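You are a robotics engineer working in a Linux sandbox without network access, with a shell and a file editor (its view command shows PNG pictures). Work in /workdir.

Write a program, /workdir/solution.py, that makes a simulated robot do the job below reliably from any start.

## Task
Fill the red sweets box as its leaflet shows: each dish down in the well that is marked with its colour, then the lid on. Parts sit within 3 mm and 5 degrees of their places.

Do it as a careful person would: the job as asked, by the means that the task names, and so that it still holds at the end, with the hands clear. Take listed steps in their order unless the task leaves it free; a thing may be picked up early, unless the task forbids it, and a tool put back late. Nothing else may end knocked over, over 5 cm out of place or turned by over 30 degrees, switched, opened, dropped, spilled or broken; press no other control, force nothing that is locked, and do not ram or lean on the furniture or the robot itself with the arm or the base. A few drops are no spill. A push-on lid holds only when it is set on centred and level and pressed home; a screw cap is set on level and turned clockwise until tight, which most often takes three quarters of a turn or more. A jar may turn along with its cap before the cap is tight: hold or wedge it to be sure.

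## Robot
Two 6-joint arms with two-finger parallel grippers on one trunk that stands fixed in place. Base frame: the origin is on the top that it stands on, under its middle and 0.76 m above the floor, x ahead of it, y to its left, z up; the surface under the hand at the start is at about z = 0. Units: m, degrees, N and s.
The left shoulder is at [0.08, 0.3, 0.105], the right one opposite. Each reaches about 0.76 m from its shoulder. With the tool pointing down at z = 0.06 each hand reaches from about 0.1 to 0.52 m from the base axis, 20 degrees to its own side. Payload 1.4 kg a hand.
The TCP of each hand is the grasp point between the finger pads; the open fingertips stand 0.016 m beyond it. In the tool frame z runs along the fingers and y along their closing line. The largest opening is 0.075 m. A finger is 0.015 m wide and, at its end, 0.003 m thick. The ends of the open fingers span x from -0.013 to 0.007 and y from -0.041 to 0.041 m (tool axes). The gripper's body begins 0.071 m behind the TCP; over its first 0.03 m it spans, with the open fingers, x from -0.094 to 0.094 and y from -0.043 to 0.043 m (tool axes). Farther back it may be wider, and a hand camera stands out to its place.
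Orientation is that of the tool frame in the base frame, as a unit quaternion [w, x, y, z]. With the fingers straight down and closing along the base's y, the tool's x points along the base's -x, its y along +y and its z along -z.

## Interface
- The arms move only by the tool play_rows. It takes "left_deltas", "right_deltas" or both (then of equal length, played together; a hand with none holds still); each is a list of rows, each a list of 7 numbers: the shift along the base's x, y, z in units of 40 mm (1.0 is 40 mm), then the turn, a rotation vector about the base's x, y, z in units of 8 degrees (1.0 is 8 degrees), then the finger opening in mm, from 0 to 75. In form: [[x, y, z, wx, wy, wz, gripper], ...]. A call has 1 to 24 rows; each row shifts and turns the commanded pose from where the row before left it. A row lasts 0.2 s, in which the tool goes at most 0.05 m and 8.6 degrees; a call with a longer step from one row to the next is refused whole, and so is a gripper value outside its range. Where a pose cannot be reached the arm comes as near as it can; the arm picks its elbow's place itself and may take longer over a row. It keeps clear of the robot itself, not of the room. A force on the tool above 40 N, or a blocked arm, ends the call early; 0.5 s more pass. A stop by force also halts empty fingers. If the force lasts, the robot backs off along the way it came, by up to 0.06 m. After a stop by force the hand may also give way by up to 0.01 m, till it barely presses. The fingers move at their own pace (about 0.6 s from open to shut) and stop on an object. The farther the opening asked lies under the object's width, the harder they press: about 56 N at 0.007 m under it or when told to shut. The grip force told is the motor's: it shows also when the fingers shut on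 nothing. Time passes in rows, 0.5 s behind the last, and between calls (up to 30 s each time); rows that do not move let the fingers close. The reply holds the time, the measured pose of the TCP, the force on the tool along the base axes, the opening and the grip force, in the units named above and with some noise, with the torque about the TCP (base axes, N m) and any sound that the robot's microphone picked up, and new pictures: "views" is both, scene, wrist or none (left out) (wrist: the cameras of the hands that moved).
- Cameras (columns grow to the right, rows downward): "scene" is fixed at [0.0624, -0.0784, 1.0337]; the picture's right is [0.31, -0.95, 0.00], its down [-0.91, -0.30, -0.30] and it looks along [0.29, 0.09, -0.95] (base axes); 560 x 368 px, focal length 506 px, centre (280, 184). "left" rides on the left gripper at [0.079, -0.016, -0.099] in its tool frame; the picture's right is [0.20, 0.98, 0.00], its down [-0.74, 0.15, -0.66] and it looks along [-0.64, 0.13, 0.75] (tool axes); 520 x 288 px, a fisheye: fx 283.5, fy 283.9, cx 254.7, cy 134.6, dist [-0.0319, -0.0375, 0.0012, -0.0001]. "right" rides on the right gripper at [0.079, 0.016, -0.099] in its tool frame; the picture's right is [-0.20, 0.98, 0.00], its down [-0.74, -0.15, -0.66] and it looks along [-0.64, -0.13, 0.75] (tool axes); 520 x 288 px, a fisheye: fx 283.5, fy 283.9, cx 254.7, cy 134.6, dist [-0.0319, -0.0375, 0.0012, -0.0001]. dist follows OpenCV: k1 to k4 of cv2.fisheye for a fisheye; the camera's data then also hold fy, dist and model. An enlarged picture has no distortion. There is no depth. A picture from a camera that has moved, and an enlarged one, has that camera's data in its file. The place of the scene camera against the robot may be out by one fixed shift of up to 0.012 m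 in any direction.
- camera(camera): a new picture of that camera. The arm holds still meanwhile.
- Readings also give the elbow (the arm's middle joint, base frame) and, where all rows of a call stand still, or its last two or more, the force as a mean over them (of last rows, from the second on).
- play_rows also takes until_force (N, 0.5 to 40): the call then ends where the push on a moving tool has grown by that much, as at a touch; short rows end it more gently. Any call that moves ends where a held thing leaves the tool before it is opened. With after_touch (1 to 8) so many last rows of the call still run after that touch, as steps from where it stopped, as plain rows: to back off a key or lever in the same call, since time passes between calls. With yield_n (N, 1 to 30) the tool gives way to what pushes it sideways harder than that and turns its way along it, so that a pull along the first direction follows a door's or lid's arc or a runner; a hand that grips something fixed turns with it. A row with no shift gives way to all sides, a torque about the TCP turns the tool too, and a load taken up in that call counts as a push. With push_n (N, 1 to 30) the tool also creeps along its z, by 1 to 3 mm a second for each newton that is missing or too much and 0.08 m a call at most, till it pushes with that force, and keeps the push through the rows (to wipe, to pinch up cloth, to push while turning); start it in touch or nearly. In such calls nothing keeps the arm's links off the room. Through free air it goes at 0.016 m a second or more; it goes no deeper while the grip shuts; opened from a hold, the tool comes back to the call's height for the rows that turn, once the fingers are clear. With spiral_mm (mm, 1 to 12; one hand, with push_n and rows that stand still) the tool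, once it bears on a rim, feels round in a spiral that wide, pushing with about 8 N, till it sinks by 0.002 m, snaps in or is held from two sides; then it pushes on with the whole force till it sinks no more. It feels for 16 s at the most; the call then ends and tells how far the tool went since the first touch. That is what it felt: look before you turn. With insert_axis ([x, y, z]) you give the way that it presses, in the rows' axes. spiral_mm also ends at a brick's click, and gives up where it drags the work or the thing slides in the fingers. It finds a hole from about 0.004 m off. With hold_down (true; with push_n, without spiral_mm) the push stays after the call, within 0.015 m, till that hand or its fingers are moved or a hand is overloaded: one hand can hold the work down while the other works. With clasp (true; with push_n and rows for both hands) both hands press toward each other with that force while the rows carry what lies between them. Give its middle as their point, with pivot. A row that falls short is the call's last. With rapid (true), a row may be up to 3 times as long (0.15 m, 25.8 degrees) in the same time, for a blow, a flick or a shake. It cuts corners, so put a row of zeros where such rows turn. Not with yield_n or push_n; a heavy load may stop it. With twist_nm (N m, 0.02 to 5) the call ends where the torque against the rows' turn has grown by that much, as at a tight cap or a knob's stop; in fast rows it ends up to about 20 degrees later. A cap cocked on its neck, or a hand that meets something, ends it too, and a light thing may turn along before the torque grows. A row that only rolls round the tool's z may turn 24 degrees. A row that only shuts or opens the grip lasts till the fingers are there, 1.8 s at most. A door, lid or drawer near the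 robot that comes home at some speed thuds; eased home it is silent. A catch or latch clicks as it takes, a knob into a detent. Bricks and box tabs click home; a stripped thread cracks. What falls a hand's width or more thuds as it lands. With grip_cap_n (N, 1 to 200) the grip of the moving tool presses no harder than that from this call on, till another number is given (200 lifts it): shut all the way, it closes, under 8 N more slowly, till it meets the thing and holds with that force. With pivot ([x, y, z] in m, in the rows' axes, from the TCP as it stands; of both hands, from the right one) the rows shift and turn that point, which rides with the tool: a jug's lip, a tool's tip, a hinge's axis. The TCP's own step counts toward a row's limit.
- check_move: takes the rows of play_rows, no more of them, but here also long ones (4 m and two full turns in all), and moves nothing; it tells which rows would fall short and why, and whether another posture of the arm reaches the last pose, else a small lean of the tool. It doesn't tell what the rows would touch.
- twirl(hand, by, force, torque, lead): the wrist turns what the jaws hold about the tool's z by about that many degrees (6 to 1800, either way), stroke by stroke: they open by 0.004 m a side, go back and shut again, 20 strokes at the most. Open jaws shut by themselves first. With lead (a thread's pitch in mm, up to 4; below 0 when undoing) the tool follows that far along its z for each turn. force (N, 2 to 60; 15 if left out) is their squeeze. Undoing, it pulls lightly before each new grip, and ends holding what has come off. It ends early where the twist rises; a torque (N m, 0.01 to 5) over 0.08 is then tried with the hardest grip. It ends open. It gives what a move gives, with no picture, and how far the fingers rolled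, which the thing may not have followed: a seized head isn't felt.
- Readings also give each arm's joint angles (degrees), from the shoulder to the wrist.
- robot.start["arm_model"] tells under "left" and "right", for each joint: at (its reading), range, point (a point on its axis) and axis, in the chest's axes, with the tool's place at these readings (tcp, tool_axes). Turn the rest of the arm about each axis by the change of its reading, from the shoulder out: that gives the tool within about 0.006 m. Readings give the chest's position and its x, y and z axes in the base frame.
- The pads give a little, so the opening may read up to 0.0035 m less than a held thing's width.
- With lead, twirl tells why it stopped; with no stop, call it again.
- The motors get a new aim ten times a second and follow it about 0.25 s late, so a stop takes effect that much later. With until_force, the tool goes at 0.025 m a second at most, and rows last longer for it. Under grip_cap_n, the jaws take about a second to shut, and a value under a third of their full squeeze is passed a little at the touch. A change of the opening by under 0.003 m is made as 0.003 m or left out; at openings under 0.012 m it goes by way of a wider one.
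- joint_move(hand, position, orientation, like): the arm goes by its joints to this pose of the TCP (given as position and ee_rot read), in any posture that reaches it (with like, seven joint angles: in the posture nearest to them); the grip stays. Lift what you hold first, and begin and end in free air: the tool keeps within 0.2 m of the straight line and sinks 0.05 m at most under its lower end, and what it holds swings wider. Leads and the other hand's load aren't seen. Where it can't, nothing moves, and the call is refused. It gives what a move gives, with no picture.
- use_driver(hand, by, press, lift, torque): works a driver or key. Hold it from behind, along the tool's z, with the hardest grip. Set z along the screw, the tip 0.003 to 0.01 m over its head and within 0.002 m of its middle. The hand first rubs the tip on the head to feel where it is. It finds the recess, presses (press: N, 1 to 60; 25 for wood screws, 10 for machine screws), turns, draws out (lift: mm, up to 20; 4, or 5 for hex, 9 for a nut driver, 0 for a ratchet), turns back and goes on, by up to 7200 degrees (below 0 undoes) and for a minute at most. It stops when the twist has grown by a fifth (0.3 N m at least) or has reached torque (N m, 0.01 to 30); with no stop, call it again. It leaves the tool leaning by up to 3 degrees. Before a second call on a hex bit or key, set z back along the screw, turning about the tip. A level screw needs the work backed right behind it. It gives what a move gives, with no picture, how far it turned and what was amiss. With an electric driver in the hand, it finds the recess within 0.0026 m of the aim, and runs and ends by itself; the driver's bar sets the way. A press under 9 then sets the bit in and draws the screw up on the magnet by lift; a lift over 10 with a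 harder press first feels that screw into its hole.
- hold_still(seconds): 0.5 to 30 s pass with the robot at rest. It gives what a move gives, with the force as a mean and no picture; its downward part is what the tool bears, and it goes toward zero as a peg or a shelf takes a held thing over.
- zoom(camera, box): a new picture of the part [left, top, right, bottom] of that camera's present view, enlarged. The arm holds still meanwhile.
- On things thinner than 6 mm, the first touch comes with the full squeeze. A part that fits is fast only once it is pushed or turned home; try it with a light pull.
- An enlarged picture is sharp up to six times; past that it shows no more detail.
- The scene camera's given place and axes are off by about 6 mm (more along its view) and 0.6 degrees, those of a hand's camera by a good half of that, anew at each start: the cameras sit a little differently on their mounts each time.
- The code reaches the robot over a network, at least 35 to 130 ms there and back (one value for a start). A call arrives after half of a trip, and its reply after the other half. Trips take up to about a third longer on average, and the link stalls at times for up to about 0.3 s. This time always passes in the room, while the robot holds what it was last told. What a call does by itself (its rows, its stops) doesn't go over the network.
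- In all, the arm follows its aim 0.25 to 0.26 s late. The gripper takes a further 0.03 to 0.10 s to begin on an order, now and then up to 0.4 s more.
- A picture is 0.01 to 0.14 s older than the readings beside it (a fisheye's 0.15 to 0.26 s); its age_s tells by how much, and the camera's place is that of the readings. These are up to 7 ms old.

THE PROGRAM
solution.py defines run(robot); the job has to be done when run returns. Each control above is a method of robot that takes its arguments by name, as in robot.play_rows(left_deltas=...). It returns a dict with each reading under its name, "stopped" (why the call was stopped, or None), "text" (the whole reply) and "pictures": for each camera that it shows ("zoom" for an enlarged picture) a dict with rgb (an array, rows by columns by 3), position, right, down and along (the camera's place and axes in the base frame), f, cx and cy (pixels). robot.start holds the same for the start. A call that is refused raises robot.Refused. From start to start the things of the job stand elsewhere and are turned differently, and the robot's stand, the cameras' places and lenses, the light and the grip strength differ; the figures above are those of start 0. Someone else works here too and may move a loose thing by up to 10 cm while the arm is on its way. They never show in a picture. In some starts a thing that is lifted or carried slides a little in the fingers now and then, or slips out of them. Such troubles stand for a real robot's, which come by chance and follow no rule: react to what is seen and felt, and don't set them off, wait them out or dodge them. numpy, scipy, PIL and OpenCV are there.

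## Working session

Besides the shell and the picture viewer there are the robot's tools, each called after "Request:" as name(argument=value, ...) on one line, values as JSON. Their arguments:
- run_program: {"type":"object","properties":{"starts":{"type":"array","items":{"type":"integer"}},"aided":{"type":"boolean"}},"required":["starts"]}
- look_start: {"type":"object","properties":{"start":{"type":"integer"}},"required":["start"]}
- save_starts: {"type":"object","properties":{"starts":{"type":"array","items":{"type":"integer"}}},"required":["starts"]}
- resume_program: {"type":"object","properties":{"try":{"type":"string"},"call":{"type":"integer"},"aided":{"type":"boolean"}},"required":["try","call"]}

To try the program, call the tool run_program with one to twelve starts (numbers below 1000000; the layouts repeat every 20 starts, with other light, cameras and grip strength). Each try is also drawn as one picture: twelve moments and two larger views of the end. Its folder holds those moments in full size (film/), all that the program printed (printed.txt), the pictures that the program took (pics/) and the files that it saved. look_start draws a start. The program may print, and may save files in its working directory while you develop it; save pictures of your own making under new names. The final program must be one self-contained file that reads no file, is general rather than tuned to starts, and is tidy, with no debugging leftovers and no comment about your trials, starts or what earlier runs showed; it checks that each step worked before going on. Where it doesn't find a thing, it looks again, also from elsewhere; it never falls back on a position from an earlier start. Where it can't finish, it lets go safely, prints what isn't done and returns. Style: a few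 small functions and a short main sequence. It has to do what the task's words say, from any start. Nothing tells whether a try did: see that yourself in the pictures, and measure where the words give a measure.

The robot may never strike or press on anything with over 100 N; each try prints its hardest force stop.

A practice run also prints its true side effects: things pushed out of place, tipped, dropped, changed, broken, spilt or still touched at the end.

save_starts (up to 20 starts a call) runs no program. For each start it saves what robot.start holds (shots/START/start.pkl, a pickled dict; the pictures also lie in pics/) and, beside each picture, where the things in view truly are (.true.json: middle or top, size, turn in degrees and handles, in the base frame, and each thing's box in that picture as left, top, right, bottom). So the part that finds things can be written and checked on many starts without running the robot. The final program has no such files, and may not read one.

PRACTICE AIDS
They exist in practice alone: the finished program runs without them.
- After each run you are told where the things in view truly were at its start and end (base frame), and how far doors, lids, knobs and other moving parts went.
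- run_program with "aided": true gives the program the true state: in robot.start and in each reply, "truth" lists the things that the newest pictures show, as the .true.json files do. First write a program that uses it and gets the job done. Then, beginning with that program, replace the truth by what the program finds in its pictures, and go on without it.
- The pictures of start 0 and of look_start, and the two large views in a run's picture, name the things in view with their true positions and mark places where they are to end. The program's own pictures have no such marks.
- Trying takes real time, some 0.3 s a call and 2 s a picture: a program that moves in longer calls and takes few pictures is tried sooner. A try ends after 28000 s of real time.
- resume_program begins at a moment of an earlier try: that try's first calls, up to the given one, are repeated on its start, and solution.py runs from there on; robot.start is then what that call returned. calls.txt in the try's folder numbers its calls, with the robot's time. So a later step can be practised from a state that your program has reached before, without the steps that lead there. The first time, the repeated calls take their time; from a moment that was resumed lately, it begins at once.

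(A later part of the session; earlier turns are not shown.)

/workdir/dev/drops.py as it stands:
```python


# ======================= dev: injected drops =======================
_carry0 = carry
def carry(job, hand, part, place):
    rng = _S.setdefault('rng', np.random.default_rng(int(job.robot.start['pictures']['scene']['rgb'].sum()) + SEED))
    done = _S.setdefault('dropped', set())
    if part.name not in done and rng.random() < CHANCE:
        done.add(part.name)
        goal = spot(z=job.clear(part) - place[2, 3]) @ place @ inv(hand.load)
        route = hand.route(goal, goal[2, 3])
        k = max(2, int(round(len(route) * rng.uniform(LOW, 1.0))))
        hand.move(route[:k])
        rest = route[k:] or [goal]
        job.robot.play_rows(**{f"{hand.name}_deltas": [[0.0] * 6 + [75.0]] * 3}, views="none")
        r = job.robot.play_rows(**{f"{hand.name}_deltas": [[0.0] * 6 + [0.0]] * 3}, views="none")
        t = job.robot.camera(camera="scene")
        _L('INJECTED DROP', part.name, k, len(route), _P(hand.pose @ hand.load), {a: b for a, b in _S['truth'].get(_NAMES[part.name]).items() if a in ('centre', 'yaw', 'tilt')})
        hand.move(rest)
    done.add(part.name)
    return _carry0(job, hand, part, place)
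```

```bash
cd /workdir; sed -n 480,1000p dev/sol.py
```

```text
        return not reply["stopped"]

    def move(self, poses, **limits):
        rows = self.rows(poses, 0.03, 8)
        return all(self.play(rows[first:first + 24], **limits) for first in range(0, len(rows), 24))

    def travel(self, goal, height=0.125):
        """Goes to the goal; by way of the height, unless the goal is near. Tells whether it got there."""
        for _ in range(3):
            self.move([goal] if apart(self.pose, goal) < 0.04 else self.route(goal, height))
            if apart(self.pose, goal) < 0.012:
                return True
        return False

    def above(self, goal):
        """The pose from which to come down to the goal; if it can be, one that keeps the goal in the camera's view."""
        back = goal @ spot(0.015, 0, -CLEAR)
        return back if self.slack(back) > 2 and norm(back[:2, 3] - self.base) > 0.18 else spot(z=CLEAR) @ goal

    def could_reach(self, goal, margin):
        """Asks the robot whether the arm keeps clear of itself down to the goal, and by the margin beyond."""
        inward = (self.base - goal[:2, 3]) / norm(self.base - goal[:2, 3])
        poses = [*self.route(self.above(goal), 0.125)[::-1][:-1:2][::-1], goal, spot(*margin * inward, -margin / 2) @ goal]
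        return "fall short" not in self.robot.check_move(**{f"{self.name}_deltas": self.rows(poses, 9, 999)})["text"]

    def set_fingers(self, opening):
        self.opening = float(opening)
        self.play([[0.0] * 6 + [self.opening]] * 3)

    def let_go(self):
        self.load = None
        self.set_fingers(min(self.gap / MM + 10, 75))
        self.move([self.raised(0.05)])

    def park(self):
        goal = spot(0.12, 0.45 * self.side, 0.14, 70 * self.side) @ DOWN
        if apart(self.pose, goal) > 0.03:
            self.travel(goal, 0.14)

    def look(self):
        view = View(self.robot.camera(camera=self.name)["pictures"][self.name])
        view.pose = self.pose @ self.camera
        view.screens = [(FINGER, self.pose @ np.diag([1, side, 1, 1]) @ spot(y=self.gap / 2)) for side in (1, -1)]
        return view

    def overlook(self, place, height=0.14, turns=(0, 60, -60, 100, -100)):
        """Views of the place from above, from one side after another."""
        ahead, self.opening = np.degrees(self.bearing(place[:3, 3])), 75.0
        for turn in turns:
            pose = self.eased(spot(*place[:2, 3], height, ahead + turn) @ frame((-0.08, 0, 0), (0, -10, 0)) @ DOWN)
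            if self.slack(pose) > 2:
                self.travel(pose, height)
                yield self.look()

    def find_camera(self):
        """Corrects the camera's place on the gripper by where it sees the open fingers."""
        view, upright = self.look(), frame(turn=(90, 0, 0))
        view.screens = []
        lines = [edges([MM * np.array(path)], MM * y * self.side, DARK) for y, path in FINGER_LINES]
        fingers = Shape(None, None, None, np.vstack(lines))
        fits = [fit(view, fingers, self.pose @ upright @ spot(x, 0, z), (0.004,) * 3 + (0.3,) * 3, (8, 6, 4, 3, 2, 1.5, 1))
                for x in (-0.004, 0, 0.004) for z in (-0.004, 0, 0.004)]
        share, pose = max(fits, key=lambda f: f[0])
        if share > 0.5:
            self.camera[:3, 3] -= (inv(self.pose) @ pose)[:3, 3]


# ---------------------------------------------------------------- the job

# grasp and hold: the tool's pose in the part's frame before the fingers shut and after they have squared it.
Way = namedtuple("Way", "hand grasp hold goal direct")

TRACKED = 0.55      # the agreement that will do for the box where it was seen a moment before: the lid's window glares

# Points of the gripper that must stay clear of other things, in the tool frame.
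PROBES = MM * np.array([(x, side * y, z) for side in (1, -1) for x, y, z in (
    (0, 38, 14), (-24, 37, -6), (-24, 31, -6), (-33, 37, -20), (-90, 25, -75), (-45, 43, -71), (45, 43, -71), (94, 30, -75))])


class Job:
    """rough: the poses that only the scene camera has seen; tried: the ways begun for the present part;
    unready: the hands that have not studied the box yet."""

    def __init__(self, robot):
        self.robot = robot
        self.hands = [Hand(robot, "left", 1), Hand(robot, "right", -1)]
        self.box = Part("box", BOX)
        self.dishes = [Part(name, MIDDLE_DISH if name == "pink" else OUTER_DISH) for name in COLOURS]
        self.lid = Part("lid", LID, spot(z=FLOOR))
        self.scene_shift, self.rough, self.tried, self.unready = np.zeros(3), {}, [], [*self.hands]

    def make_room(self, hand):
        self.hands[hand.side > 0].park()

    def loose(self):
        return [part for part in (self.box, *self.dishes, self.lid) if part.rest is None]

    def clear(self, part):
        """The height at which the part is carried."""
        return CLEAR + 0.01 * (part is self.lid)

    def confirm(self, part):
        """A hand's camera has seen the part. The first time, that tells how far the scene camera is out."""
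        shift = (part.pose - self.rough.pop(part, part.pose))[:3, 3] * (1, 1, 0)
        if not self.scene_shift.any() and norm(shift) < 0.045:
            self.scene_shift = shift
            for other in self.rough:
                other.pose = frame(shift) @ other.pose

    def settle(self, part, rest):
        """Notes where a part sits in the box. The box is known by the rims of the dishes in it, too."""
        part.rest = rest
        rims, screens = [BOX.edges], [*BOX.screens]
        for inside in (d for d in self.dishes if d.rest is not None):
            rim = inside.shape.edges[inside.shape.edges[:, 2] > FOOT]
            rim[:, :3], rim[:, 3:5] = carried(inside.rest, rim[:, :3]), rim[:, 3:5] @ inside.rest[:2, :2].T
            rims.append(rim.round(6))
            screens += [planes @ inv(inside.rest) for planes in inside.shape.screens]
        self.box.shape = BOX._replace(edges=np.vstack(rims), screens=screens)

    def crowded(self, part, points, margin):
        """Which of the sets of points come within the margin of a thing other than the part."""
        hit = np.zeros(points.shape[:-2], bool)
        for thing in (self.box, *self.dishes, self.lid):
            pose = thing.pose if thing.rest is None else self.box.pose @ thing.rest
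            if thing is not part and not thing.lost:
                planes = prism(thing.shape.outline, -1, thing.shape.height) @ inv(pose)
                hit |= (points @ planes[:, :3].T + planes[:, 3] < margin).all(axis=-1).any(axis=-1)
        return hit


def scene_views(job):
    """Enlarged pictures that cover the work area, each with the place that it looks at."""
    whole = View(job.robot.camera(camera="scene")["pictures"]["scene"])
    for x, y in np.mgrid[0.2:0.46:2j, -0.34:0.38:4j].reshape(2, -1).T:
        pixels = whole.pixels(np.mgrid[x - 0.19:x + 0.19:2j, y - 0.19:y + 0.19:2j, 0:0.06:2j].reshape(3, -1).T)
        low, high = np.maximum(pixels.min(axis=0), 0), np.minimum(pixels.max(axis=0), whole.rgb.shape[1::-1])
        if np.all(high - low > 40):
            view = View(job.robot.zoom(camera="scene", box=[int(v) for v in (*low, *high)])["pictures"]["zoom"])
            view.pose, view.from_scene = frame(job.scene_shift) @ view.pose, True
            yield view, spot(x, y)


def lookouts(job):
    """Ever more thorough rounds of views: with the arms aside, with the arms ahead, and from the hands."""
    for hand in job.hands:
        hand.park()
    yield scene_views(job)
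    for hand in job.hands:
        hand.travel(spot(0.36, 0.34 * hand.side, 0.15) @ DOWN, 0.15)
    yield scene_views(job)
    for turn, hand in product((0, 80, -80), job.hands):
        job.make_room(hand)
        for y, x in product((0, 0.17, 0.34), (0.17, 0.3, 0.43)):
            place = spot(x, y * hand.side)
            yield [(view, place) for view in hand.overlook(place, turns=[turn])]


def survey(job):
    """Looks for the parts whose places are not known."""
    missing = [part for part in job.loose() if part.lost]
    for views in lookouts(job) if missing else ():
        best = dict.fromkeys(missing, 0.0)
        for view, place in views:
            place[:3, :3] = levelled(job.box.pose)[:3, :3]      # so that the wells keep their numbers
            for shape in {id(part.shape): part.shape for part in missing}.values():
                for share, pose in sightings(view, shape, place, 0.14, 180, 8 if shape is OUTER_DISH else 3, 0.01, 5):
                    for part in missing:
                        if part.shape is shape and share > best[part] and is_it(view, part, share, pose):
                            best[part], part.pose, part.lost = share, levelled(pose), False
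                            if view.from_scene:
                                job.rough[part] = part.pose
        missing = [part for part in missing if part.lost]
        if not missing:
            break


def read_marks(job, view):
    """Gives each dish the well that is marked with its colour, if the view shows the marks clearly."""
    marks = np.array([view.colour(patch(job.box.pose @ well, 0.004)) for well in WELLS[:6]])
    misses = norm(MARKS[:6, None] - marks, axis=-1).clip(0, 0.6)
    _, wells = linear_sum_assignment(misses)
    if np.sum(misses[range(6), wells] < 0.35) >= 5:
        for part, well in zip(job.dishes, (*wells, 6)):
            part.seat = WELLS[well]


def study_box(job, hand):
    """Looks down on the empty box: reads its marks, and corrects the hand's readings by it."""
    box = job.box
    job.make_room(hand)
    for view in hand.overlook(box.pose):
        if sight(view, box, (0.05, 10, 4, 0.01, 4), (0.13, 30, 6, 0.01, 4)):
            read_marks(job, view)
            box.pose = hand.level(box.pose)
            if job.dishes[0].seat is not None:
                return
    box.lost = True
    raise Setback("the box and its marks are not in sight")


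def grasps(shape, askew=0, aslant=0):
    """The tool poses, in the part's frame, at which it can be taken, and how awkward each is.

    askew and aslant: how far the fingers' closing line is off square with the part's sides, sideways and upward.
    """
    yaws = range(0, 360, 15) if shape is LID else range(90, 450, min(shape.symmetry, 180))
    yaws, leans = np.array(list(product(yaws, range(-40, 31, 10)))).T
    poses = [spot(0, 0, shape.grip[0], yaw + askew) @ frame(turn=(aslant, 0, 0)) @ frame(turn=(0, 180 - lean, 0)) @ frame(-PAD)
             for yaw, lean in zip(yaws, leans)]
    return np.array(poses), ((leans + 8) / 15) ** 2 + abs(askew) + 1.5 * abs(aslant)


def trouble(job, hand, part, poses, holds):
    """For each pose of the part and each grasp: how hard it is on the hand to come down to it; endless if it can't."""
    tools = np.reshape(poses, (-1, 1, 4, 4)) @ holds
    above = tools.copy()
    above[..., 2, 3] = job.clear(part) + holds[:, 2, 3]
    slack = np.minimum(hand.slack(tools), hand.slack(above))
    probes = PROBES @ tools[..., :3, :3].swapaxes(-1, -2) + tools[..., None, :3, 3]
    cramped = job.crowded(part, probes, 0.002) | (probes[..., 2].min(axis=-1) < 0.008)
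    return np.where(slack > 1.5, 12 / slack.clip(1.5, 12), np.inf) + 30 * cramped + np.abs(hand.joints(tools)[3]) / 120


def free_spots(job, part):
    spots = [spot(x, y, 0, yaw) for x in np.arange(0.14, 0.43, 0.035) for y in np.arange(-0.35, 0.4, 0.05)
             for yaw in range(0, part.shape.symmetry, 30)
             if min(np.hypot(x - 0.06, abs(y) - 0.3) - 0.05, np.hypot(x, y)) > 0.14]
    points = np.vstack([part.corners, (part.corners[1:] + part.corners[:-1]) / 2, part.corners / 2])
    return np.array(spots)[~job.crowded(part, np.array([carried(s, points) for s in spots]), 0.02)]


def ways(job, part):
    """The ways to the part's seat, or to a free spot from where one grasp gets it there, each behind its cost."""
    holds, awkward = grasps(part.shape)
    seats = np.array([part.seat @ spot(yaw=yaw) for yaw in range(0, 360, part.shape.symmetry)])
    spots = np.array([place for place in free_spots(job, part) if apart(part.pose, place) > 0.04])
    goals = np.concatenate([job.box.pose @ seats, spots])
    put = {hand: trouble(job, hand, part, goals, holds) for hand in job.hands}
    onward = np.min([(cost + cost[:len(seats)].min(axis=0) + awkward).min(axis=1) for cost in put.values()], axis=0) + 6
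    onward[:len(seats)] = 0
    effort = onward + np.array([10 * apart(part.pose, goal) for goal in goals])
    slants = (0,) if part is job.lid else (0, -15, 15)
    for hand, askew, aslant in product(job.hands, slants, slants):
        takes, awkward = grasps(part.shape, askew, aslant)
        costs = trouble(job, hand, part, part.pose, takes) + awkward + put[hand] + effort[:, None]
        costs[:len(seats)] += np.inf if aslant else 0       # such a grip sits too deep for a well
        for grasp, hold, cost, goal in zip(takes, holds, costs.min(axis=0), costs.argmin(axis=0)):
            tries = sum(old.hand is hand and np.allclose(old.grasp, grasp) for old in job.tried)
            direct = goal < len(seats)
            yield cost + 1.5 * tries, Way(hand, grasp, hold, (seats if direct else goals)[goal], direct)


def plan(job, part):
    """The easiest way on which the arm keeps clear of itself, with room to spare if that can be had."""
    options = [(cost + extra, margin, way) for cost, way in ways(job, part) if cost < np.inf
               for extra, margin in ((0, 0.005), (25, 0))]
    for _, margin, way in sorted(options, key=lambda option: option[0]):
        job.make_room(way.hand)
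        if way.hand.could_reach(part.pose @ way.grasp, margin):
            return way
    part.lost = True
    raise Setback("no hand reaches it")


def steer(hand, part, aim, tolerance):
    """Looks and moves in turn till the tool is where aim() wants it, as measured at the part's corners."""
    for attempt in range(8):
        target = aim()
        corners = carried(part.pose, part.corners)
        misses = (carried(target @ inv(hand.pose), corners) - corners) * (1, 1, 0.3)
        if norm(misses, axis=1).max() < tolerance * (1 + attempt / 8):
            return
        require(hand.slack(target) > 0.7, "the hand does not reach that far")
        hand.move([target], **({"until_force": 15} if target[2, 3] < hand.pose[2, 3] - 0.008 else {}))
    raise Setback("the hand does not get to its place")


def find_again(job, hand, part):
    """Looks for a part that has been moved or has fallen: it may lie on the table or the box, level or aslant."""
    lies = [(0, 0, 0), *((z, x, y) for x, y in ((0, 0), (15, 0), (-15, 0), (0, 15), (0, -15)) for z in (FLOOR, 0.03))]
    for view in hand.overlook(part.pose, 0.14 + 0.03 * (part is job.lid)):
        view = view.behind(job.box)
        for z, *tilt in lies:
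            guess = levelled(part.pose, z) @ frame(turn=(*tilt, 0))
            for share, pose in sightings(view, part.shape, guess, *((0.07, 60, 3) if z else (0.13, 180, 6)), 0.01, 10):
                if is_it(view, part, share, pose):
                    part.pose = pose
                    return
    part.lost = True
    raise Setback("it is not where it was")


def approach(job, part):
    """Brings an open hand above the part, following it if it has been moved. Gives the way to go on by."""
    sure = False
    for _ in range(8):
        way = plan(job, part)
        hand, before = way.hand, part.pose
        hand.opening = 70.0
        if not hand.travel(hand.above(part.pose @ way.grasp)):
            job.tried.append(way)
            continue
        view = hand.look().behind(job.box)
        seen = sight(view, part, (0.045, 15))
        if seen and apart(before, part.pose) > 0.02:
            sure = False
        elif seen and (sure or is_it(view, part, 1, part.pose)):
            job.confirm(part)
            return way
        else:
            find_again(job, hand, part)
            sure = True
    raise Setback("the hand does not get above it")


def watch_load(job, hand, part):
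    """Finds where the held part lies in the hand: the mean of the first looks since it last slid. Gives the view."""
    view, part.pose = hand.look(), hand.pose @ hand.load
    share, pose = fit(view.behind(job.box), part.shape, part.pose, (MM, MM, MM, 1, 1, 1), (2, 1.5, 1))
    hand.looks = hand.looks + 1 if share > 0.7 and apart(pose, part.pose) < MM else 1
    if hand.looks <= 5:
        require(sight(view.behind(job.box), part, (0.01, 10), (0.025, 25, 6, 0.01, 10)), "it is not seen in the hand")
        hand.load = between(hand.load, inv(hand.pose) @ part.pose, 1 / hand.looks)
        part.pose = hand.pose @ hand.load
    return view


def pick_up(job, part, way):
    hand = way.hand

    def aim():
        require(sight(hand.look().behind(job.box), part, (0.015, 10)), "it is not where it was")
        top = part.pose @ spot(z=part.shape.height)
        if tilt_of(top) < 5:
            part.pose = levelled(top, top[2, 3] - part.shape.height)
        return part.pose @ spot(z=0.03) @ way.grasp

    steer(hand, part, aim, 2.5 * MM)
    hand.move([part.pose @ way.grasp], until_force=12)
    require(apart(hand.pose, part.pose @ way.grasp) < 0.008, "the fingers do not get round it")
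    hand.set_fingers(0)
    require(abs(hand.gap - part.shape.grip[1]) < 0.01, "the fingers missed it")
    hand.load, hand.looks = inv(hand.pose) @ part.pose @ way.grasp @ inv(way.hold), 0
    hand.move([hand.raised(max(job.clear(part) - part.pose[2, 3], 0.04))])
    watch_load(job, hand, part)


def carry(job, hand, part, place):
    """Takes the held part to above the place, higher where the way leads over the lid's knob. Tells if it got there."""
    goal = spot(z=job.clear(part) - place[2, 3]) @ place @ inv(hand.load)
    passing = min(norm(pose[:2, 3] - job.lid.pose[:2, 3]) for pose in hand.route(goal, goal[2, 3]))
    over_knob = part is not job.lid and passing < norm(part.corners, axis=1).max() + 0.04
    return hand.travel(goal, goal[2, 3] + 0.025 * over_knob)


def set_down(job, hand, part, place):
    """Puts the held part on the table."""
    carry(job, hand, part, place)
    with suppress(Setback):
        watch_load(job, hand, part)
    part.pose = levelled(hand.pose @ hand.load)
    hand.move([spot(z=-0.005) @ part.pose @ inv(hand.load)], until_force=8)
    hand.let_go()


def seated(job, part):
    """Whether the part was last seen in its seat with all its corners down."""
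    off = inv(job.box.pose @ part.seat) @ part.pose
    return norm(off[:2, 3]) < 0.005 and np.abs(carried(off, part.corners)[:, 2]).max() < 0.005


def lower_into_box(job, part, way):
    """Steers the held part down into its seat; where it catches, lifts it and tries a little to each side."""
    hand, box = way.hand, job.box

    def aim(height, *searches):
        view = watch_load(job, hand, part).behind(part)
        box.lost = not sight(view, box, (0.015, 6), *searches, least=0.68 if searches else TRACKED)
        require(not box.lost, "the box is not where it was")
        return box.pose @ way.goal @ spot(z=height) @ inv(hand.load)

    require(carry(job, hand, part, box.pose @ way.goal), "the hand does not get above the box")
    hand.move([aim(job.clear(part) - FLOOR, (0.04, 10), (0.13, 30, 6))])
    steer(hand, part, lambda: aim(0.036), 2.5 * MM)
    for x, y in ((0, 0), (0, 0), (2.5, 0), (-2.5, 0), (0, 2.5), (0, -2.5)):
        steer(hand, part, lambda: aim(0.015) @ spot(x * MM, y * MM), 1.0 * MM)
        hand.move([spot(z=(box.pose @ way.goal - part.pose)[2, 3] - 0.002) @ hand.pose], until_force=10)
        aim(0)
        if seated(job, part):
            return
        hand.move([hand.raised(0.008)])
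    raise Setback("it does not go down")


def check_seat(job, hand, part):
    """Makes sure that the part sits in its seat now that it is let go, and notes just where."""
    view, box = hand.look(), job.box
    require(sight(view.behind(box), part, (0.015, 10)) and sight(view.behind(part), box, (0.015, 6), least=TRACKED)
            and seated(job, part), "it is not seen in its seat")
    down = box.pose @ levelled(inv(box.pose) @ part.pose, FLOOR)
    _, pose = fit(view.behind(box), part.shape, down, (0.003, 0.003, 0.0001, 0.05, 0.05, 2), (3, 2, 1.5, 1, 1))
    job.settle(part, levelled(inv(box.pose) @ pose, FLOOR))


def bring(job, part):
    """Takes the part to its seat, or one leg of the way there."""
    while job.unready:
        study_box(job, job.unready[-1])
        job.unready.pop()
    job.confirm(job.box)
    way = approach(job, part)
    job.tried.append(way)
    pick_up(job, part, way)
    if way.direct:
        lower_into_box(job, part, way)
        way.hand.let_go()
        check_seat(job, way.hand, part)
    else:
        set_down(job, way.hand, part, way.goal)
        job.tried.pop()


def recover(job, hand, part):
    """After a setback: puts down what the hand still holds, and gets it clear."""
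    if hand.load is not None:
        with suppress(Setback):
            hand.move([hand.raised(job.clear(part) - (hand.pose @ hand.load)[2, 3])])
            spots = free_spots(job, part)
            costs = trouble(job, hand, part, spots, inv(hand.load)[None])[:, 0]
            set_down(job, hand, part, spots[np.argmin(costs + [10 * apart(part.pose, place) for place in spots])])
    if hand.opening == 0:
        part.pose = part.pose if hand.load is None else hand.pose @ hand.load
        hand.let_go()
        with suppress(Setback):
            find_again(job, hand, part)
            check_seat(job, hand, part)


def put_in(job, part):
    """Tells whether the part has got into its seat."""
    job.tried = []
    for _ in range(8):
        try:
            survey(job)
            if part.lost or job.box.lost:
                print(f"{part.name}: it or the box is not to be found")
                break
            bring(job, part)
        except (Setback, job.robot.Refused) as setback:
            print(f"{part.name}: {setback}")
            for hand in job.hands:
                recover(job, hand, part)
        if part.rest is not None:
            return True
    return False


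def run(robot):
    job = Job(robot)
    for hand in job.hands:
        hand.find_camera()
    done = all(put_in(job, part) for part in (*job.dishes, job.lid))
    for hand in job.hands:
        hand.park()
    print("The box is filled and closed." if done else f"Not in place: {', '.join(p.name for p in job.loose()[1:])}.")
```

```bash
cd /workdir; ls runs | tail -20; cat dev/sum.sh; cat dev/build.sh; cat dev/shim.py; cat dev/ed.py
```

```text
021_start112
021_start113
021_start114
021_start115
021_start116
021_start117
021_start118
021_start119
021_start120
021_start122
021_start124
021_start131
022_start140
022_start142
022_start143
022_start144
022_start150
022_start156
022_start158
022_start159
#!/bin/bash
# short account of runs
for r in /workdir/runs/$1*; do echo "== $(basename $r): reach $(grep -c 'out of reach' $r/log.txt) checks $(grep -c '] check ' $r/log.txt) descents $(grep -c "until_force': 10" $r/log.txt) resets $(grep -c 'watch_load reset' $r/log.txt) picks $(grep -c '> pick_up' $r/log.txt)"; grep -E "SETBACK bring|find_again|Error" $r/log.txt | grep -v "> find" | sed 's/^ *//' | cut -c1-${2:-130} | head -12; done
#!/bin/bash
cd /workdir
if [ "$1" = final ]; then cp dev/sol.py solution.py
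elif [ "$1" = drops ]; then (cat dev/sol.py dev/shim.py; echo "SEED, CHANCE, LOW = $2, $3, $4"; cat dev/drops.py) > solution.py
else cat dev/sol.py dev/shim.py > solution.py; fi
python3 -c "import solution" && echo built $1


# ======================= dev shim =======================
import pickle as _pk, time as _time, sys as _sys, traceback as _tb
np.set_printoptions(precision=1, suppress=True, linewidth=200)
_S = dict(n=0, log=None, truth={}, t=0, rec=[], job=None, depth=0, fits=[])
_NAMES = {'red': 'melon seed dish', 'white': 'coconut dish', 'orange': 'kumquat dish', 'green': 'winter melon dish', 'yellow': 'ginger dish',
          'brown': 'tamarind dish', 'pink': 'lotus seed dish', 'lid': 'sweets box lid', 'box': 'sweets box base'}
def _L(*a):
    print('  ' * _S['depth'] + f"[{_S['n']} {_S['t']:.0f}s]", *a, file=_S['log'], flush=True)
def _P(T):
    if T is None: return 'None'
    l = levelled(T); t = turn_of(inv(l) @ T)
    return f"({T[0,3]*1e3:.1f},{T[1,3]*1e3:.1f},{T[2,3]*1e3:.1f} yaw {turn_of(l)[2]:.1f} tilt {t[0]:.1f},{t[1]:.1f})"
class _Robot:
    def __init__(s, r): s._r = r; s.start = r.start; s.Refused = r.Refused; _S['rec'].append(('start', {}, r.start))
    def __getattr__(s, name):
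        def call(**k):
            r = getattr(s._r, name)(**k); _S['n'] += 1; _S['t'] = r.get('time_s', _S['t'])
            _S['rec'].append((name, k, r))
            for t in (r.get('truth') or []): _S['truth'][t['name']] = t
            if name == 'play_rows':
                h = 'left' if 'left_deltas' in k else 'right'; rows = np.array(k[h + '_deltas'])
                extra = [l for l in r['text'].split('\n') if not any(l.startswith(p) for p in ('left_', 'right_', 'time_s', 'chest', 'left joints', 'right joints', 'truth'))]
                _L(h, len(rows), 'rows d', rows[:, :3].sum(0) * 40, rows[:, 3:6].sum(0) * 8, '->', np.array(r[h + '_position']) * 1e3, 'F', r[h + '_force'], 'gap', r[h + '_opening'],
                   {a: b for a, b in k.items() if a not in (h + '_deltas', 'views')} or '', r['stopped'] or '', *[x[:150] for x in extra])
            if name == 'check_move' and 'short' in r['text']: _L('check', r['text'][:130])
            return r
        return call
def _wrap(name, show):
    f = globals()[name]
    def g(*a, **k):
        if show(a, None, True) is not None: _L('>', name, show(a, None, True))
        _S['depth'] += 1
        try: r = f(*a, **k)
        except Setback as e: _L('! SETBACK', name, e); raise
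        finally: _S['depth'] -= 1
        if show(a, r, False) is not None: _L('<', name, show(a, r, False))
        return r
    globals()[name] = g
_fit0 = fit
def fit(view, shape, pose, *a, **k):
    r = _fit0(view, shape, pose, *a, **k); _S['fits'].append(r[0]); return r
_sight0 = sight
def sight(view, part, *a, **k):
    _S['fits'] = []; before = part.pose
    ok = _sight0(view, part, *a, **k)
    t = _S['truth'].get(_NAMES[part.name]); job = _S['job']
    rel = ''
    p = _S.get('part')
    if part is job.box and p is not None and p.seat is not None and norm((p.pose - part.pose)[:2, 3]) < .12:
        tp = _S['truth'].get(_NAMES[p.name])
        rel = 'REL ' + _P(inv(part.pose @ p.seat) @ p.pose) + (f" {tp['centre']} t{tp['tilt']}" if tp else '')
    _S['last'] = (view, part)
    _L('sight', part.name, ok, _P(part.pose), 'shares', ' '.join(f'{s:.2f}' for s in _S['fits']), rel, (t['centre'], t['yaw'] + 90, t['tilt']) if t else '')
    _S['rec'].append(('sight', dict(n=_S['n'], name=part.name, ok=ok, before=before, pose=part.pose, shape=tuple(part.shape), vpose=view.pose, screens=list(view.screens)), view.picture))
    return ok
def _way(w):
    if w is None: return 'None'
    return f"{w.hand.name} direct={w.direct} grasp yaw {turn_of(levelled(w.grasp @ inv(DOWN)))[2]:.0f} lean {np.degrees(np.arcsin(w.grasp[2,0])):.0f} goal {_P(w.goal)}"
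_wrap('plan', lambda a, r, pre: None if pre else _way(r))
_wrap('survey', lambda a, r, pre: _S.__setitem__('sv', _S['n']) if pre else None if _S.get('sv') == _S['n'] else ' '.join(f'{p.name}{_P(None if p.lost else p.pose)}' for p in a[0].loose()))
_wrap('study_box', lambda a, r, pre: a[1].name if pre else (r, np.degrees(a[1].skew), round(float(a[1].sag) * 1e3, 1), a[1].camera[:3, 3] * 1e3, a[0].scene_shift * 1e3, [int(turn_of(d.seat)[2].round()) if d.seat is not None else None for d in a[0].dishes]))
_wrap('bring', lambda a, r, pre: _S.__setitem__('part', a[1]) or a[1].name if pre else (a[1].name, _P(a[1].rest if a[1].rest is None else inv(a[1].seat) @ a[1].rest)))
for _n in ('pick_up', 'lower_into_box', 'set_down', 'steer', 'check_seat'):
    _wrap(_n, lambda a, r, pre: '' if pre else None)
_wrap('watch_load', lambda a, r, pre: None if pre or a[1].looks != 1 else 'reset ' + _P(a[2].pose))
_wrap('find_again', lambda a, r, pre: '' if pre else (_P(a[2].pose), _S['truth'].get(_NAMES[a[2].name])))
_is0 = is_it
def is_it(view, part, share, pose):
    ok = _is0(view, part, share, pose)
    if share == 1 and type(share) is int and part.name in COLOURS:
        _L('is_it', part.name, ok, 'rim %.2f %.2f' % rim_agreement(view, part.shape, pose), view.colour(patch(pose @ spot(z=part.shape.height - 0.003), 0.015)).astype(float).round(2).tolist())
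    return ok
_look0 = Hand.look
def _look(self):
    v = _look0(self); _S['rec'].append(('sight', dict(n=_S['n'], name='look', ok=False, before=None, pose=None, shape=None, vpose=v.pose, screens=list(v.screens)), v.picture)); return v
Hand.look = _look
_init0 = Job.__init__
def _init(self, robot): _init0(self, robot); _S['job'] = self
Job.__init__ = _init
_run0 = run
def run(robot):
    _S['log'] = open('log.txt', 'w'); t0 = _time.process_time()
    try: _run0(_Robot(robot))
    except Exception: _L(_tb.format_exc()); print(_tb.format_exc()[-600:])
    finally:
        _L('cpu', _time.process_time() - t0); print('calls', _S['n'], 'cpu', int(_time.process_time() - t0))
        _pk.dump(_S['rec'], open('rec.pkl', 'wb'))
class Ed:
    def __init__(s,f='/workdir/dev/sol.py'): s.f=f; s.s=open(f).read()
    def rep(s,a,b):
        assert s.s.count(a)==1,(s.s.count(a),a)
        s.s=s.s.replace(a,b)
    def between(s,a,b,new):
        i=s.s.index(a); j=s.s.index(b,i) if b else len(s.s)
        s.s=s.s[:i]+new+s.s[j:]
    def save(s): open(s.f,'w').write(s.s)
```

```bash
cd /workdir; grep -nE "SETBACK|< plan|< study|> bring|< bring" runs/022_start140/log.txt | cut -c1-200 | head -50; echo; grep -n "" runs/022_start140/log.txt | sed -n '1,30p' | cut -c1-260
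```

```text
4:[13 10s] > bring red
9:  [16 28s] < study_box (None, array([-2.2,  2.4,  0. ]), -5.0, array([ 75.8,  18. , -96.5]), array([0., 0., 0.]), [60, 0, 180, 120, -60, -120, 0])
16:  [21 42s] < study_box (None, array([3. , 4.8, 0. ]), -5.1, array([ 76.7, -15.4, -98.2]), array([0., 0., 0.]), [60, 0, 180, 120, -60, -120, 0])
17:  [22 42s] < plan left direct=True grasp yaw -90 lean -0 goal (32.2,55.7,12.0 yaw 60.0 tilt 0.0,0.0)
56:[47 66s] < bring ('red', '(0.5,0.4,0.0 yaw -0.3 tilt 0.0,0.0)')
57:[47 66s] > bring white
60:  [50 73s] < plan right direct=True grasp yaw 90 lean -20 goal (64.3,0.0,12.0 yaw 0.0 tilt 0.0,0.0)
66:  [56 91s] < plan left direct=True grasp yaw -90 lean -10 goal (64.3,0.0,12.0 yaw 0.0 tilt 0.0,0.0)
72:  [62 105s] < plan right direct=True grasp yaw 90 lean -20 goal (64.3,0.0,12.0 yaw 0.0 tilt 0.0,0.0)
78:  [68 124s] < plan left direct=True grasp yaw -90 lean -10 goal (64.3,0.0,12.0 yaw 0.0 tilt 0.0,0.0)
84:  [74 137s] < plan right direct=True grasp yaw 90 lean -20 goal (64.3,0.0,12.0 yaw 0.0 tilt 0.0,0.0)
90:  [80 156s] < plan left direct=True grasp yaw -90 lean -10 goal (64.3,0.0,12.0 yaw 0.0 tilt 0.0,0.0)
96:  [86 170s] < plan right direct=True grasp yaw 90 lean -20 goal (64.3,0.0,12.0 yaw 0.0 tilt 0.0,0.0)
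102:  [92 189s] < plan left direct=True grasp yaw -90 lean -10 goal (64.3,0.0,12.0 yaw 0.0 tilt 0.0,0.0)
106:  [95 196s] ! SETBACK bring the hand does not get above it
107:[95 196s] > bring white
110:  [98 203s] < plan right direct=True grasp yaw 90 lean -20 goal (64.3,0.0,12.0 yaw 0.0 tilt 0.0,0.0)
116:  [104 222s] < plan left direct=True grasp yaw -90 lean -10 goal (64.3,0.0,12.0 yaw 0.0 tilt 0.0,0.0)
122:  [110 235s] < plan right direct=True grasp yaw 90 lean -20 goal (64.3,0.0,12.0 yaw 0.0 tilt 0.0,0.0)
128:  [116 254s] < plan left direct=True grasp yaw -90 lean -10 goal (64.3,0.0,12.0 yaw 0.0 tilt 0.0,0.0)
134:  [122 268s] < plan right direct=True grasp yaw 90 lean -20 goal (64.3,0.0,12.0 yaw 0.0 tilt 0.0,0.0)
140:  [128 286s] < plan left direct=True grasp yaw -90 lean -10 goal (64.3,0.0,12.0 yaw 0.0 tilt 0.0,0.0)
146:  [134 300s] < plan right direct=True grasp yaw 90 lean -20 goal (64.3,0.0,12.0 yaw 0.0 tilt 0.0,0.0)
152:  [140 319s] < plan left direct=True grasp yaw -90 lean -10 goal (64.3,0.0,12.0 yaw 0.0 tilt 0.0,0.0)
156:  [143 326s] ! SETBACK bring the hand does not get above it
157:[143 326s] > bring white
160:  [146 332s] < plan right direct=True grasp yaw 90 lean -20 goal (64.3,0.0,12.0 yaw 0.0 tilt 0.0,0.0)
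166:  [152 351s] < plan left direct=True grasp yaw -90 lean -10 goal (64.3,0.0,12.0 yaw 0.0 tilt 0.0,0.0)
172:  [158 365s] < plan right direct=True grasp yaw 90 lean -20 goal (64.3,0.0,12.0 yaw 0.0 tilt 0.0,0.0)
178:  [164 384s] < plan left direct=True grasp yaw -90 lean -10 goal (64.3,0.0,12.0 yaw 0.0 tilt 0.0,0.0)
184:  [170 397s] < plan right direct=True grasp yaw 90 lean -20 goal (64.3,0.0,12.0 yaw 0.0 tilt 0.0,0.0)
190:  [176 416s] < plan left direct=True grasp yaw -90 lean -10 goal (64.3,0.0,12.0 yaw 0.0 tilt 0.0,0.0)
196:  [182 430s] < plan right direct=True grasp yaw 90 lean -20 goal (64.3,0.0,12.0 yaw 0.0 tilt 0.0,0.0)
202:  [188 448s] < plan left direct=True grasp yaw -90 lean -10 goal (64.3,0.0,12.0 yaw 0.0 tilt 0.0,0.0)
206:  [191 455s] ! SETBACK bring the hand does not get above it
207:[191 455s] > bring white
210:  [194 462s] < plan right direct=True grasp yaw 90 lean -20 goal (64.3,0.0,12.0 yaw 0.0 tilt 0.0,0.0)
216:  [200 480s] < plan left direct=True grasp yaw -90 lean -10 goal (64.3,0.0,12.0 yaw 0.0 tilt 0.0,0.0)
222:  [206 494s] < plan right direct=True grasp yaw 90 lean -20 goal (64.3,0.0,12.0 yaw 0.0 tilt 0.0,0.0)
228:  [212 513s] < plan left direct=True grasp yaw -90 lean -10 goal (64.3,0.0,12.0 yaw 0.0 tilt 0.0,0.0)
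234:  [218 527s] < plan right direct=True grasp yaw 90 lean -20 goal (64.3,0.0,12.0 yaw 0.0 tilt 0.0,0.0)
240:  [224 545s] < plan left direct=True grasp yaw -90 lean -10 goal (64.3,0.0,12.0 yaw 0.0 tilt 0.0,0.0)
246:  [230 559s] < plan right direct=True grasp yaw 90 lean -20 goal (64.3,0.0,12.0 yaw 0.0 tilt 0.0,0.0)
252:  [236 578s] < plan left direct=True grasp yaw -90 lean -10 goal (64.3,0.0,12.0 yaw 0.0 tilt 0.0,0.0)
256:  [239 584s] ! SETBACK bring the hand does not get above it
257:[239 584s] > bring white
260:  [242 592s] < plan right direct=True grasp yaw 90 lean -20 goal (64.3,0.0,12.0 yaw 0.0 tilt 0.0,0.0)
266:  [248 610s] < plan left direct=True grasp yaw -90 lean -10 goal (64.3,0.0,12.0 yaw 0.0 tilt 0.0,0.0)
272:  [254 624s] < plan right direct=True grasp yaw 90 lean -20 goal (64.3,0.0,12.0 yaw 0.0 tilt 0.0,0.0)
278:  [260 643s] < plan left direct=True grasp yaw -90 lean -10 goal (64.3,0.0,12.0 yaw 0.0 tilt 0.0,0.0)

1:  [3 6s] left 23 rows d [-280.3  152.    30. ] [-0.1  0.5 69.8] -> [121.3 448.9 139.5] F [-0.5, 1.1, 0.8] gap 0.0749  
2:  [4 10s] right 20 rows d [-278.8 -151.8    9.3] [  0.1   0.3 -69.9] -> [ 120.2 -451.4  139.3] F [0.1, -1.1, 0.5] gap 0.0749  
3:[13 10s] < survey box(351.2,-12.8,0.0 yaw -1.5 tilt 0.0,0.0) red(427.1,187.1,0.0 yaw -0.8 tilt 0.0,0.0) white(174.0,167.6,0.0 yaw -2.4 tilt 0.0,0.0) orange(339.5,188.9,0.0 yaw 6.3 tilt 0.0,0.0) green(178.4,295.9,0.0 yaw 66.6 tilt 0.0,0.0) yellow(405.5,321.9,
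4:[13 10s] > bring red
5:  [13 10s] > study_box right
6:    [14 27s] right 24 rows d [150.3 330.3   0.7] [-2.5 -7.1 99. ] -> [ 271.5 -121.4  140.3] F [-1.0, -0.2, -0.8] gap 0.0749  
7:    [15 28s] right 4 rows d [23.7 52.2  0. ] [ 0.8 -1.1 15.6] -> [293.9 -69.1 142.1] F [-0.4, -1.2, -0.2] gap 0.0749  
8:    [16 28s] sight box True (358.0,4.8,9.1 yaw -2.3 tilt 3.2,-0.0) shares 0.26 1.00 1.00 1.00 1.00  
9:  [16 28s] < study_box (None, array([-2.2,  2.4,  0. ]), -5.0, array([ 75.8,  18. , -96.5]), array([0., 0., 0.]), [60, 0, 180, 120, -60, -120, 0])
10:  [16 28s] > study_box left
11:    [17 34s] right 24 rows d [-124.1 -398.     2.9] [   1.5    6.8 -103.8] -> [ 169.3 -465.8  143.6] F [0.5, -0.8, 0.0] gap 0.0749  
12:    [18 36s] right 4 rows d [-49.8  17.1   0. ] [  0.6   0.1 -10.4] -> [ 120.7 -451.2  145. ] F [0.1, -0.9, 0.7] gap 0.0749  
13:    [19 41s] left 24 rows d [ 155.7 -340.9    0.5] [  2.4  -7.4 -99.7] -> [275.  107.4 142. ] F [-1.2, 1.6, -1.6] gap 0.0749  
14:    [20 42s] left 4 rows d [ 24.6 -53.8   0. ] [ -0.9  -1.1 -15.7] -> [299.1  58.2 140.7] F [-0.6, 0.6, 0.2] gap 0.0749  
15:    [21 42s] sight box True (353.4,-36.1,14.6 yaw -1.7 tilt -5.5,-1.4) shares 0.32 1.00 1.00 1.00 1.00  
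16:  [21 42s] < study_box (None, array([3. , 4.8, 0. ]), -5.1, array([ 76.7, -15.4, -98.2]), array([0., 0., 0.]), [60, 0, 180, 120, -60, -120, 0])
17:  [22 42s] < plan left direct=True grasp yaw -90 lean -0 goal (32.2,55.7,12.0 yaw 60.0 tilt 0.0,0.0)
18:  [23 46s] left 13 rows d [127.6 137.  -33.6] [  7.4  -1.6 -45.1] -> [428.2 192.  108. ] F [1.6, -0.4, 0.9] gap 0.0701  
19:  [24 46s] sight red True (430.0,184.7,-1.8 yaw -0.1 tilt -0.0,-0.0) shares 0.74 1.00 0.74 0.74 0.80  
20:  [24 46s] is_it red True rim 1.00 1.00 [0.88, -0.04, -0.12]
21:  [24 46s] > pick_up 
22:    [24 46s] > steer 
23:      [25 46s] sight red True (429.9,184.7,-1.4 yaw -0.1 tilt -0.1,0.0) shares 1.00  
24:      [26 49s] left 2 rows d [  1.7  -3.3 -42.3] [-0.3 -0.2  0.6] -> [429.5 189.7  66. ] F [-0.8, -0.3, 0.5] gap 0.0701 {'until_force': 15} 
25:      [27 49s] sight red True (429.5,183.2,-2.0 yaw -0.2 tilt -0.1,0.1) shares 0.95  
26:    [28 51s] left 2 rows d [  0.1  -2.5 -30.9] [-0.2 -0.1  0.2] -> [430.3 187.5  34.8] F [-0.2, -0.4, 0.3] gap 0.0701 {'until_force': 12} 
27:    [29 52s] left 3 rows d [0. 0. 0.] [0. 0. 0.] -> [430.5 187.   35. ] F [-0.4, 0.7, 3.3] gap 0.0554  
28:    [30 54s] left 3 rows d [ 0.  0. 72.] [ 0. -0. -0.] -> [429.1 186.1 105.3] F [2.2, -1.7, -0.5] gap 0.0554  
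29:      [31 54s] sight red True (428.8,181.6,68.6 yaw -0.4 tilt -0.1,0.6) shares 0.89  
30:    [31 54s] < watch_load reset (428.8,181.6,68.6 yaw -0.4 tilt -0.1,0.6)
```

```bash
cd /workdir; grep -n "SETBACK" runs/022_start156/log.txt | cut -c1-200; n=$(grep -n "SETBACK steer" runs/022_start156/log.txt | head -1 | cut -d: -f1); sed -n "$((n-42)),$((n+3))p" runs/022_start156/log.txt | cut -c1-230; grep "< bring" runs/022_start156/log.txt
```

```text
164:    [165 252s] ! SETBACK lower_into_box it slipped out of the fingers
165:  [165 252s] ! SETBACK bring it slipped out of the fingers
175:  [171 260s] ! SETBACK check_seat it is not seen in its seat
223:      [204 290s] ! SETBACK steer the hand does not get to its place
224:    [204 290s] ! SETBACK lower_into_box the hand does not get to its place
225:  [204 290s] ! SETBACK bring the hand does not get to its place
295:    [254 358s] ! SETBACK pick_up it slipped out of the fingers
296:  [254 358s] ! SETBACK bring it slipped out of the fingers
307:  [262 370s] ! SETBACK check_seat it is not seen in its seat
  [174 265s] > pick_up 
    [174 265s] > steer 
      [175 265s] sight orange True (371.9,221.4,-1.0 yaw -2.9 tilt 0.8,-0.4) shares 1.00  
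      [176 267s] left 2 rows d [  4.   26.7 -36.4] [-0.5  0.7  0.9] -> [372.4 215.7  63. ] F [0.0, 0.6, 0.7] gap 0.0697 {'until_force': 15} 
      [177 267s] sight orange True (372.1,222.6,-0.7 yaw -2.7 tilt 0.6,-0.4) shares 0.95  
    [178 269s] left 1 rows d [ -0.7   1.3 -29.1] [-0.2  0.   0.4] -> [370.6 216.5  34.4] F [0.1, 0.0, 0.8] gap 0.0697 {'until_force': 12} 
    [179 271s] left 3 rows d [0. 0. 0.] [0. 0. 0.] -> [370.3 215.8  33.8] F [-0.8, 0.6, 1.2] gap 0.0553  
    [180 272s] left 3 rows d [-0.  -0.  70.7] [ 0.  0. -0.] -> [368.7 215.9 102.5] F [-0.9, 0.4, -2.1] gap 0.0553  
      [181 272s] sight orange True (369.3,222.0,68.1 yaw -2.8 tilt 1.1,-0.2) shares 0.84 0.85 0.85 0.84 0.85  
    [181 272s] < watch_load reset (369.3,222.0,68.1 yaw -2.8 tilt 1.1,-0.2)
  [181 272s] > lower_into_box 
    [182 277s] left 24 rows d [ -71.5 -194.7    2.1] [  -0.3   -4.  -162.1] -> [301.3  23.1 106.9] F [0.9, -2.2, -0.1] gap 0.0551  
    [183 278s] left 3 rows d [ -6.5 -17.7   0. ] [ -0.   -0.5 -14.7] -> [294.6   4.3 106.7] F [0.5, -0.5, -0.1] gap 0.0551  
      [184 278s] sight orange True (295.8,4.2,72.2 yaw -179.1 tilt -1.0,-0.3) shares 0.82 0.80 0.71 0.80 0.65  
    [184 278s] < watch_load reset (295.8,4.2,72.2 yaw -179.1 tilt -1.0,-0.3)
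    [184 278s] sight box True (351.7,-4.0,1.4 yaw 0.1 tilt 0.2,-0.5) shares 0.99 REL (-9.0,-8.5,59.3 yaw 0.7 tilt -0.9,-0.7) 
    [185 280s] left 1 rows d [-9.4 -8.1 -1.4] [-0.8 -0.7 -0.7] -> [283.2  -3.3 105.2] F [0.2, -0.1, -1.0] gap 0.0551  
    [185 280s] > steer 
        [186 280s] sight orange True (284.4,-3.7,70.0 yaw 179.9 tilt -1.0,-0.1) shares 0.78 0.78 0.79 0.71 0.70  
      [186 280s] sight box True (351.1,-4.2,2.2 yaw 0.2 tilt 0.0,-0.6) shares 0.99 REL (1.6,-0.7,56.8 yaw -0.2 tilt -0.8,-0.6) 
      [187 281s] left 1 rows d [  1.5  -0.2 -20.9] [-0.8 -0.6  0.2] -> [285.1  -3.4  84.6] F [1.0, -1.3, -1.0] gap 0.0551 {'until_force': 15} 
        [188 281s] sight orange True (286.7,-4.8,47.8 yaw -179.7 tilt -0.5,0.9) shares 0.80 0.80 0.70 0.80 0.55  
      [188 281s] sight box True (352.5,-3.5,2.1 yaw 0.3 tilt 0.1,-0.6) shares 0.98 REL (1.0,0.5,35.7 yaw -0.1 tilt -0.2,0.1) 
    [188 281s] > steer 
        [189 281s] sight orange True (286.6,-4.9,47.4 yaw -179.8 tilt -0.6,0.9) shares 0.79 0.79 0.72 0.79 0.70  
      [189 281s] sight box True (352.5,-3.5,2.1 yaw 0.3 tilt 0.1,-0.6) shares 0.99 REL (1.0,0.6,35.3 yaw -0.1 tilt -0.3,0.1) 
      [190 283s] left 1 rows d [  1.3   0.8 -20.3] [-0.3  0.1  0.1] -> [287.   -0.6  63.4] F [1.5, -1.5, -0.4] gap 0.0551 {'until_force': 15} 
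        [191 283s] sight orange True (288.6,-2.1,27.1 yaw -179.5 tilt 0.1,0.9) shares 0.80 0.70 0.80 0.72 0.73  
      [191 283s] sight box True (351.6,-3.5,2.3 yaw 0.4 tilt 0.1,-0.5) shares 0.95 REL (-1.5,-2.0,13.7 yaw 0.1 tilt 0.2,0.2) 
      [192 284s] left 1 rows d [-1.4 -2.1  1.3] [ 0.2  0.2 -0.1] -> [285.9  -2.   64.8] F [0.2, 0.9, -0.4] gap 0.0551  
      [193 284s] sight box True (350.4,-4.9,2.3 yaw 0.1 tilt 0.3,-0.6) shares 0.96 REL (-1.6,-1.9,15.2 yaw 0.0 tilt -0.1,0.0) 
      [194 285s] left 1 rows d [-1.6 -1.9 -0.2] [-0.1  0.  -0. ] -> [285.3  -2.7  64.7] F [-1.0, 1.3, -0.3] gap 0.0551  
      [195 285s] sight box True (349.8,-5.4,1.8 yaw 0.0 tilt 0.2,-0.3) shares 0.96 REL (-1.6,-1.8,15.2 yaw 0.0 tilt -0.4,0.4) 
      [196 286s] left 1 rows d [-1.3 -1.6 -0.3] [-0.4  0.4 -0.1] -> [284.6  -3.2  64.6] F [1.6, 1.1, 0.5] gap 0.0551  
      [197 286s] sight box True (349.4,-5.7,2.0 yaw 0.1 tilt 0.2,-0.4) shares 0.96 REL (-1.4,-1.7,15.0 yaw 0.3 tilt -0.4,0.5) 
      [198 287s] left 1 rows d [-1.1 -1.4 -0.1] [-0.4  0.5 -0.3] -> [284.6  -3.3  64.9] F [1.8, -1.2, -0.9] gap 0.0551  
      [199 287s] sight box True (349.3,-5.9,2.0 yaw 0.0 tilt 0.1,-0.2) shares 0.96 REL (-1.3,-1.7,15.1 yaw 0.2 tilt -0.6,0.6) 
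      [200 288s] left 1 rows d [-1.  -1.3 -0.1] [-0.6  0.6 -0.3] -> [284.5  -3.3  64.3] F [2.0, 0.1, 0.7] gap 0.0551  
      [201 288s] sight box True (349.0,-6.0,1.9 yaw -0.0 tilt 0.1,-0.2) shares 0.96 REL (-1.4,-1.7,14.7 yaw 0.3 tilt -0.4,0.4) 
      [202 289s] left 1 rows d [-1.2 -1.5  0.3] [-0.4  0.4 -0.3] -> [284.6  -3.7  64.3] F [0.8, 3.8, -1.8] gap 0.0551  
      [203 289s] sight box True (348.9,-6.6,1.8 yaw -0.1 tilt 0.0,-0.2) shares 0.95 REL (-1.4,-1.7,14.8 yaw 0.3 tilt -0.4,0.0) 
      [204 290s] left 1 rows d [-1.4 -1.4  0.2] [-0.4  0.  -0.3] -> [284.4  -3.7  64.6] F [4.3, 2.7, -1.2] gap 0.0551  
      [204 290s] ! SETBACK steer the hand does not get to its place
    [204 290s] ! SETBACK lower_into_box the hand does not get to its place
  [204 290s] ! SETBACK bring the hand does not get to its place
[205 291s] left 2 rows d [ 0.  -0.  41.4] [ 0. -0.  0.] -> [279.1 -12.4 103.6] F [0.1, 0.0, -2.5] gap 0.0551  
[118 194s] < bring ('red', '(-0.6,-0.4,0.0 yaw 0.1 tilt 0.0,0.0)')
[152 231s] < bring ('white', '(0.1,-0.3,0.0 yaw -0.1 tilt 0.0,0.0)')
[242 336s] < bring ('orange', '(-1.0,-0.8,0.0 yaw -0.2 tilt 0.0,0.0)')
[287 398s] < bring ('green', '(-0.2,-0.9,0.0 yaw -0.5 tilt 0.0,0.0)')
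[321 431s] < bring ('yellow', '(-0.2,-0.7,0.0 yaw 0.0 tilt 0.0,0.0)')
[337 455s] < bring ('brown', 'None')
[367 494s] < bring ('brown', '(-0.9,-0.4,0.0 yaw 0.3 tilt 0.0,0.0)')
[397 521s] < bring ('pink', '(0.3,0.8,0.0 yaw 0.0 tilt 0.0,0.0)')
[421 549s] < bring ('lid', '(0.9,0.3,0.0 yaw 60.0 tilt 0.0,0.0)')
```

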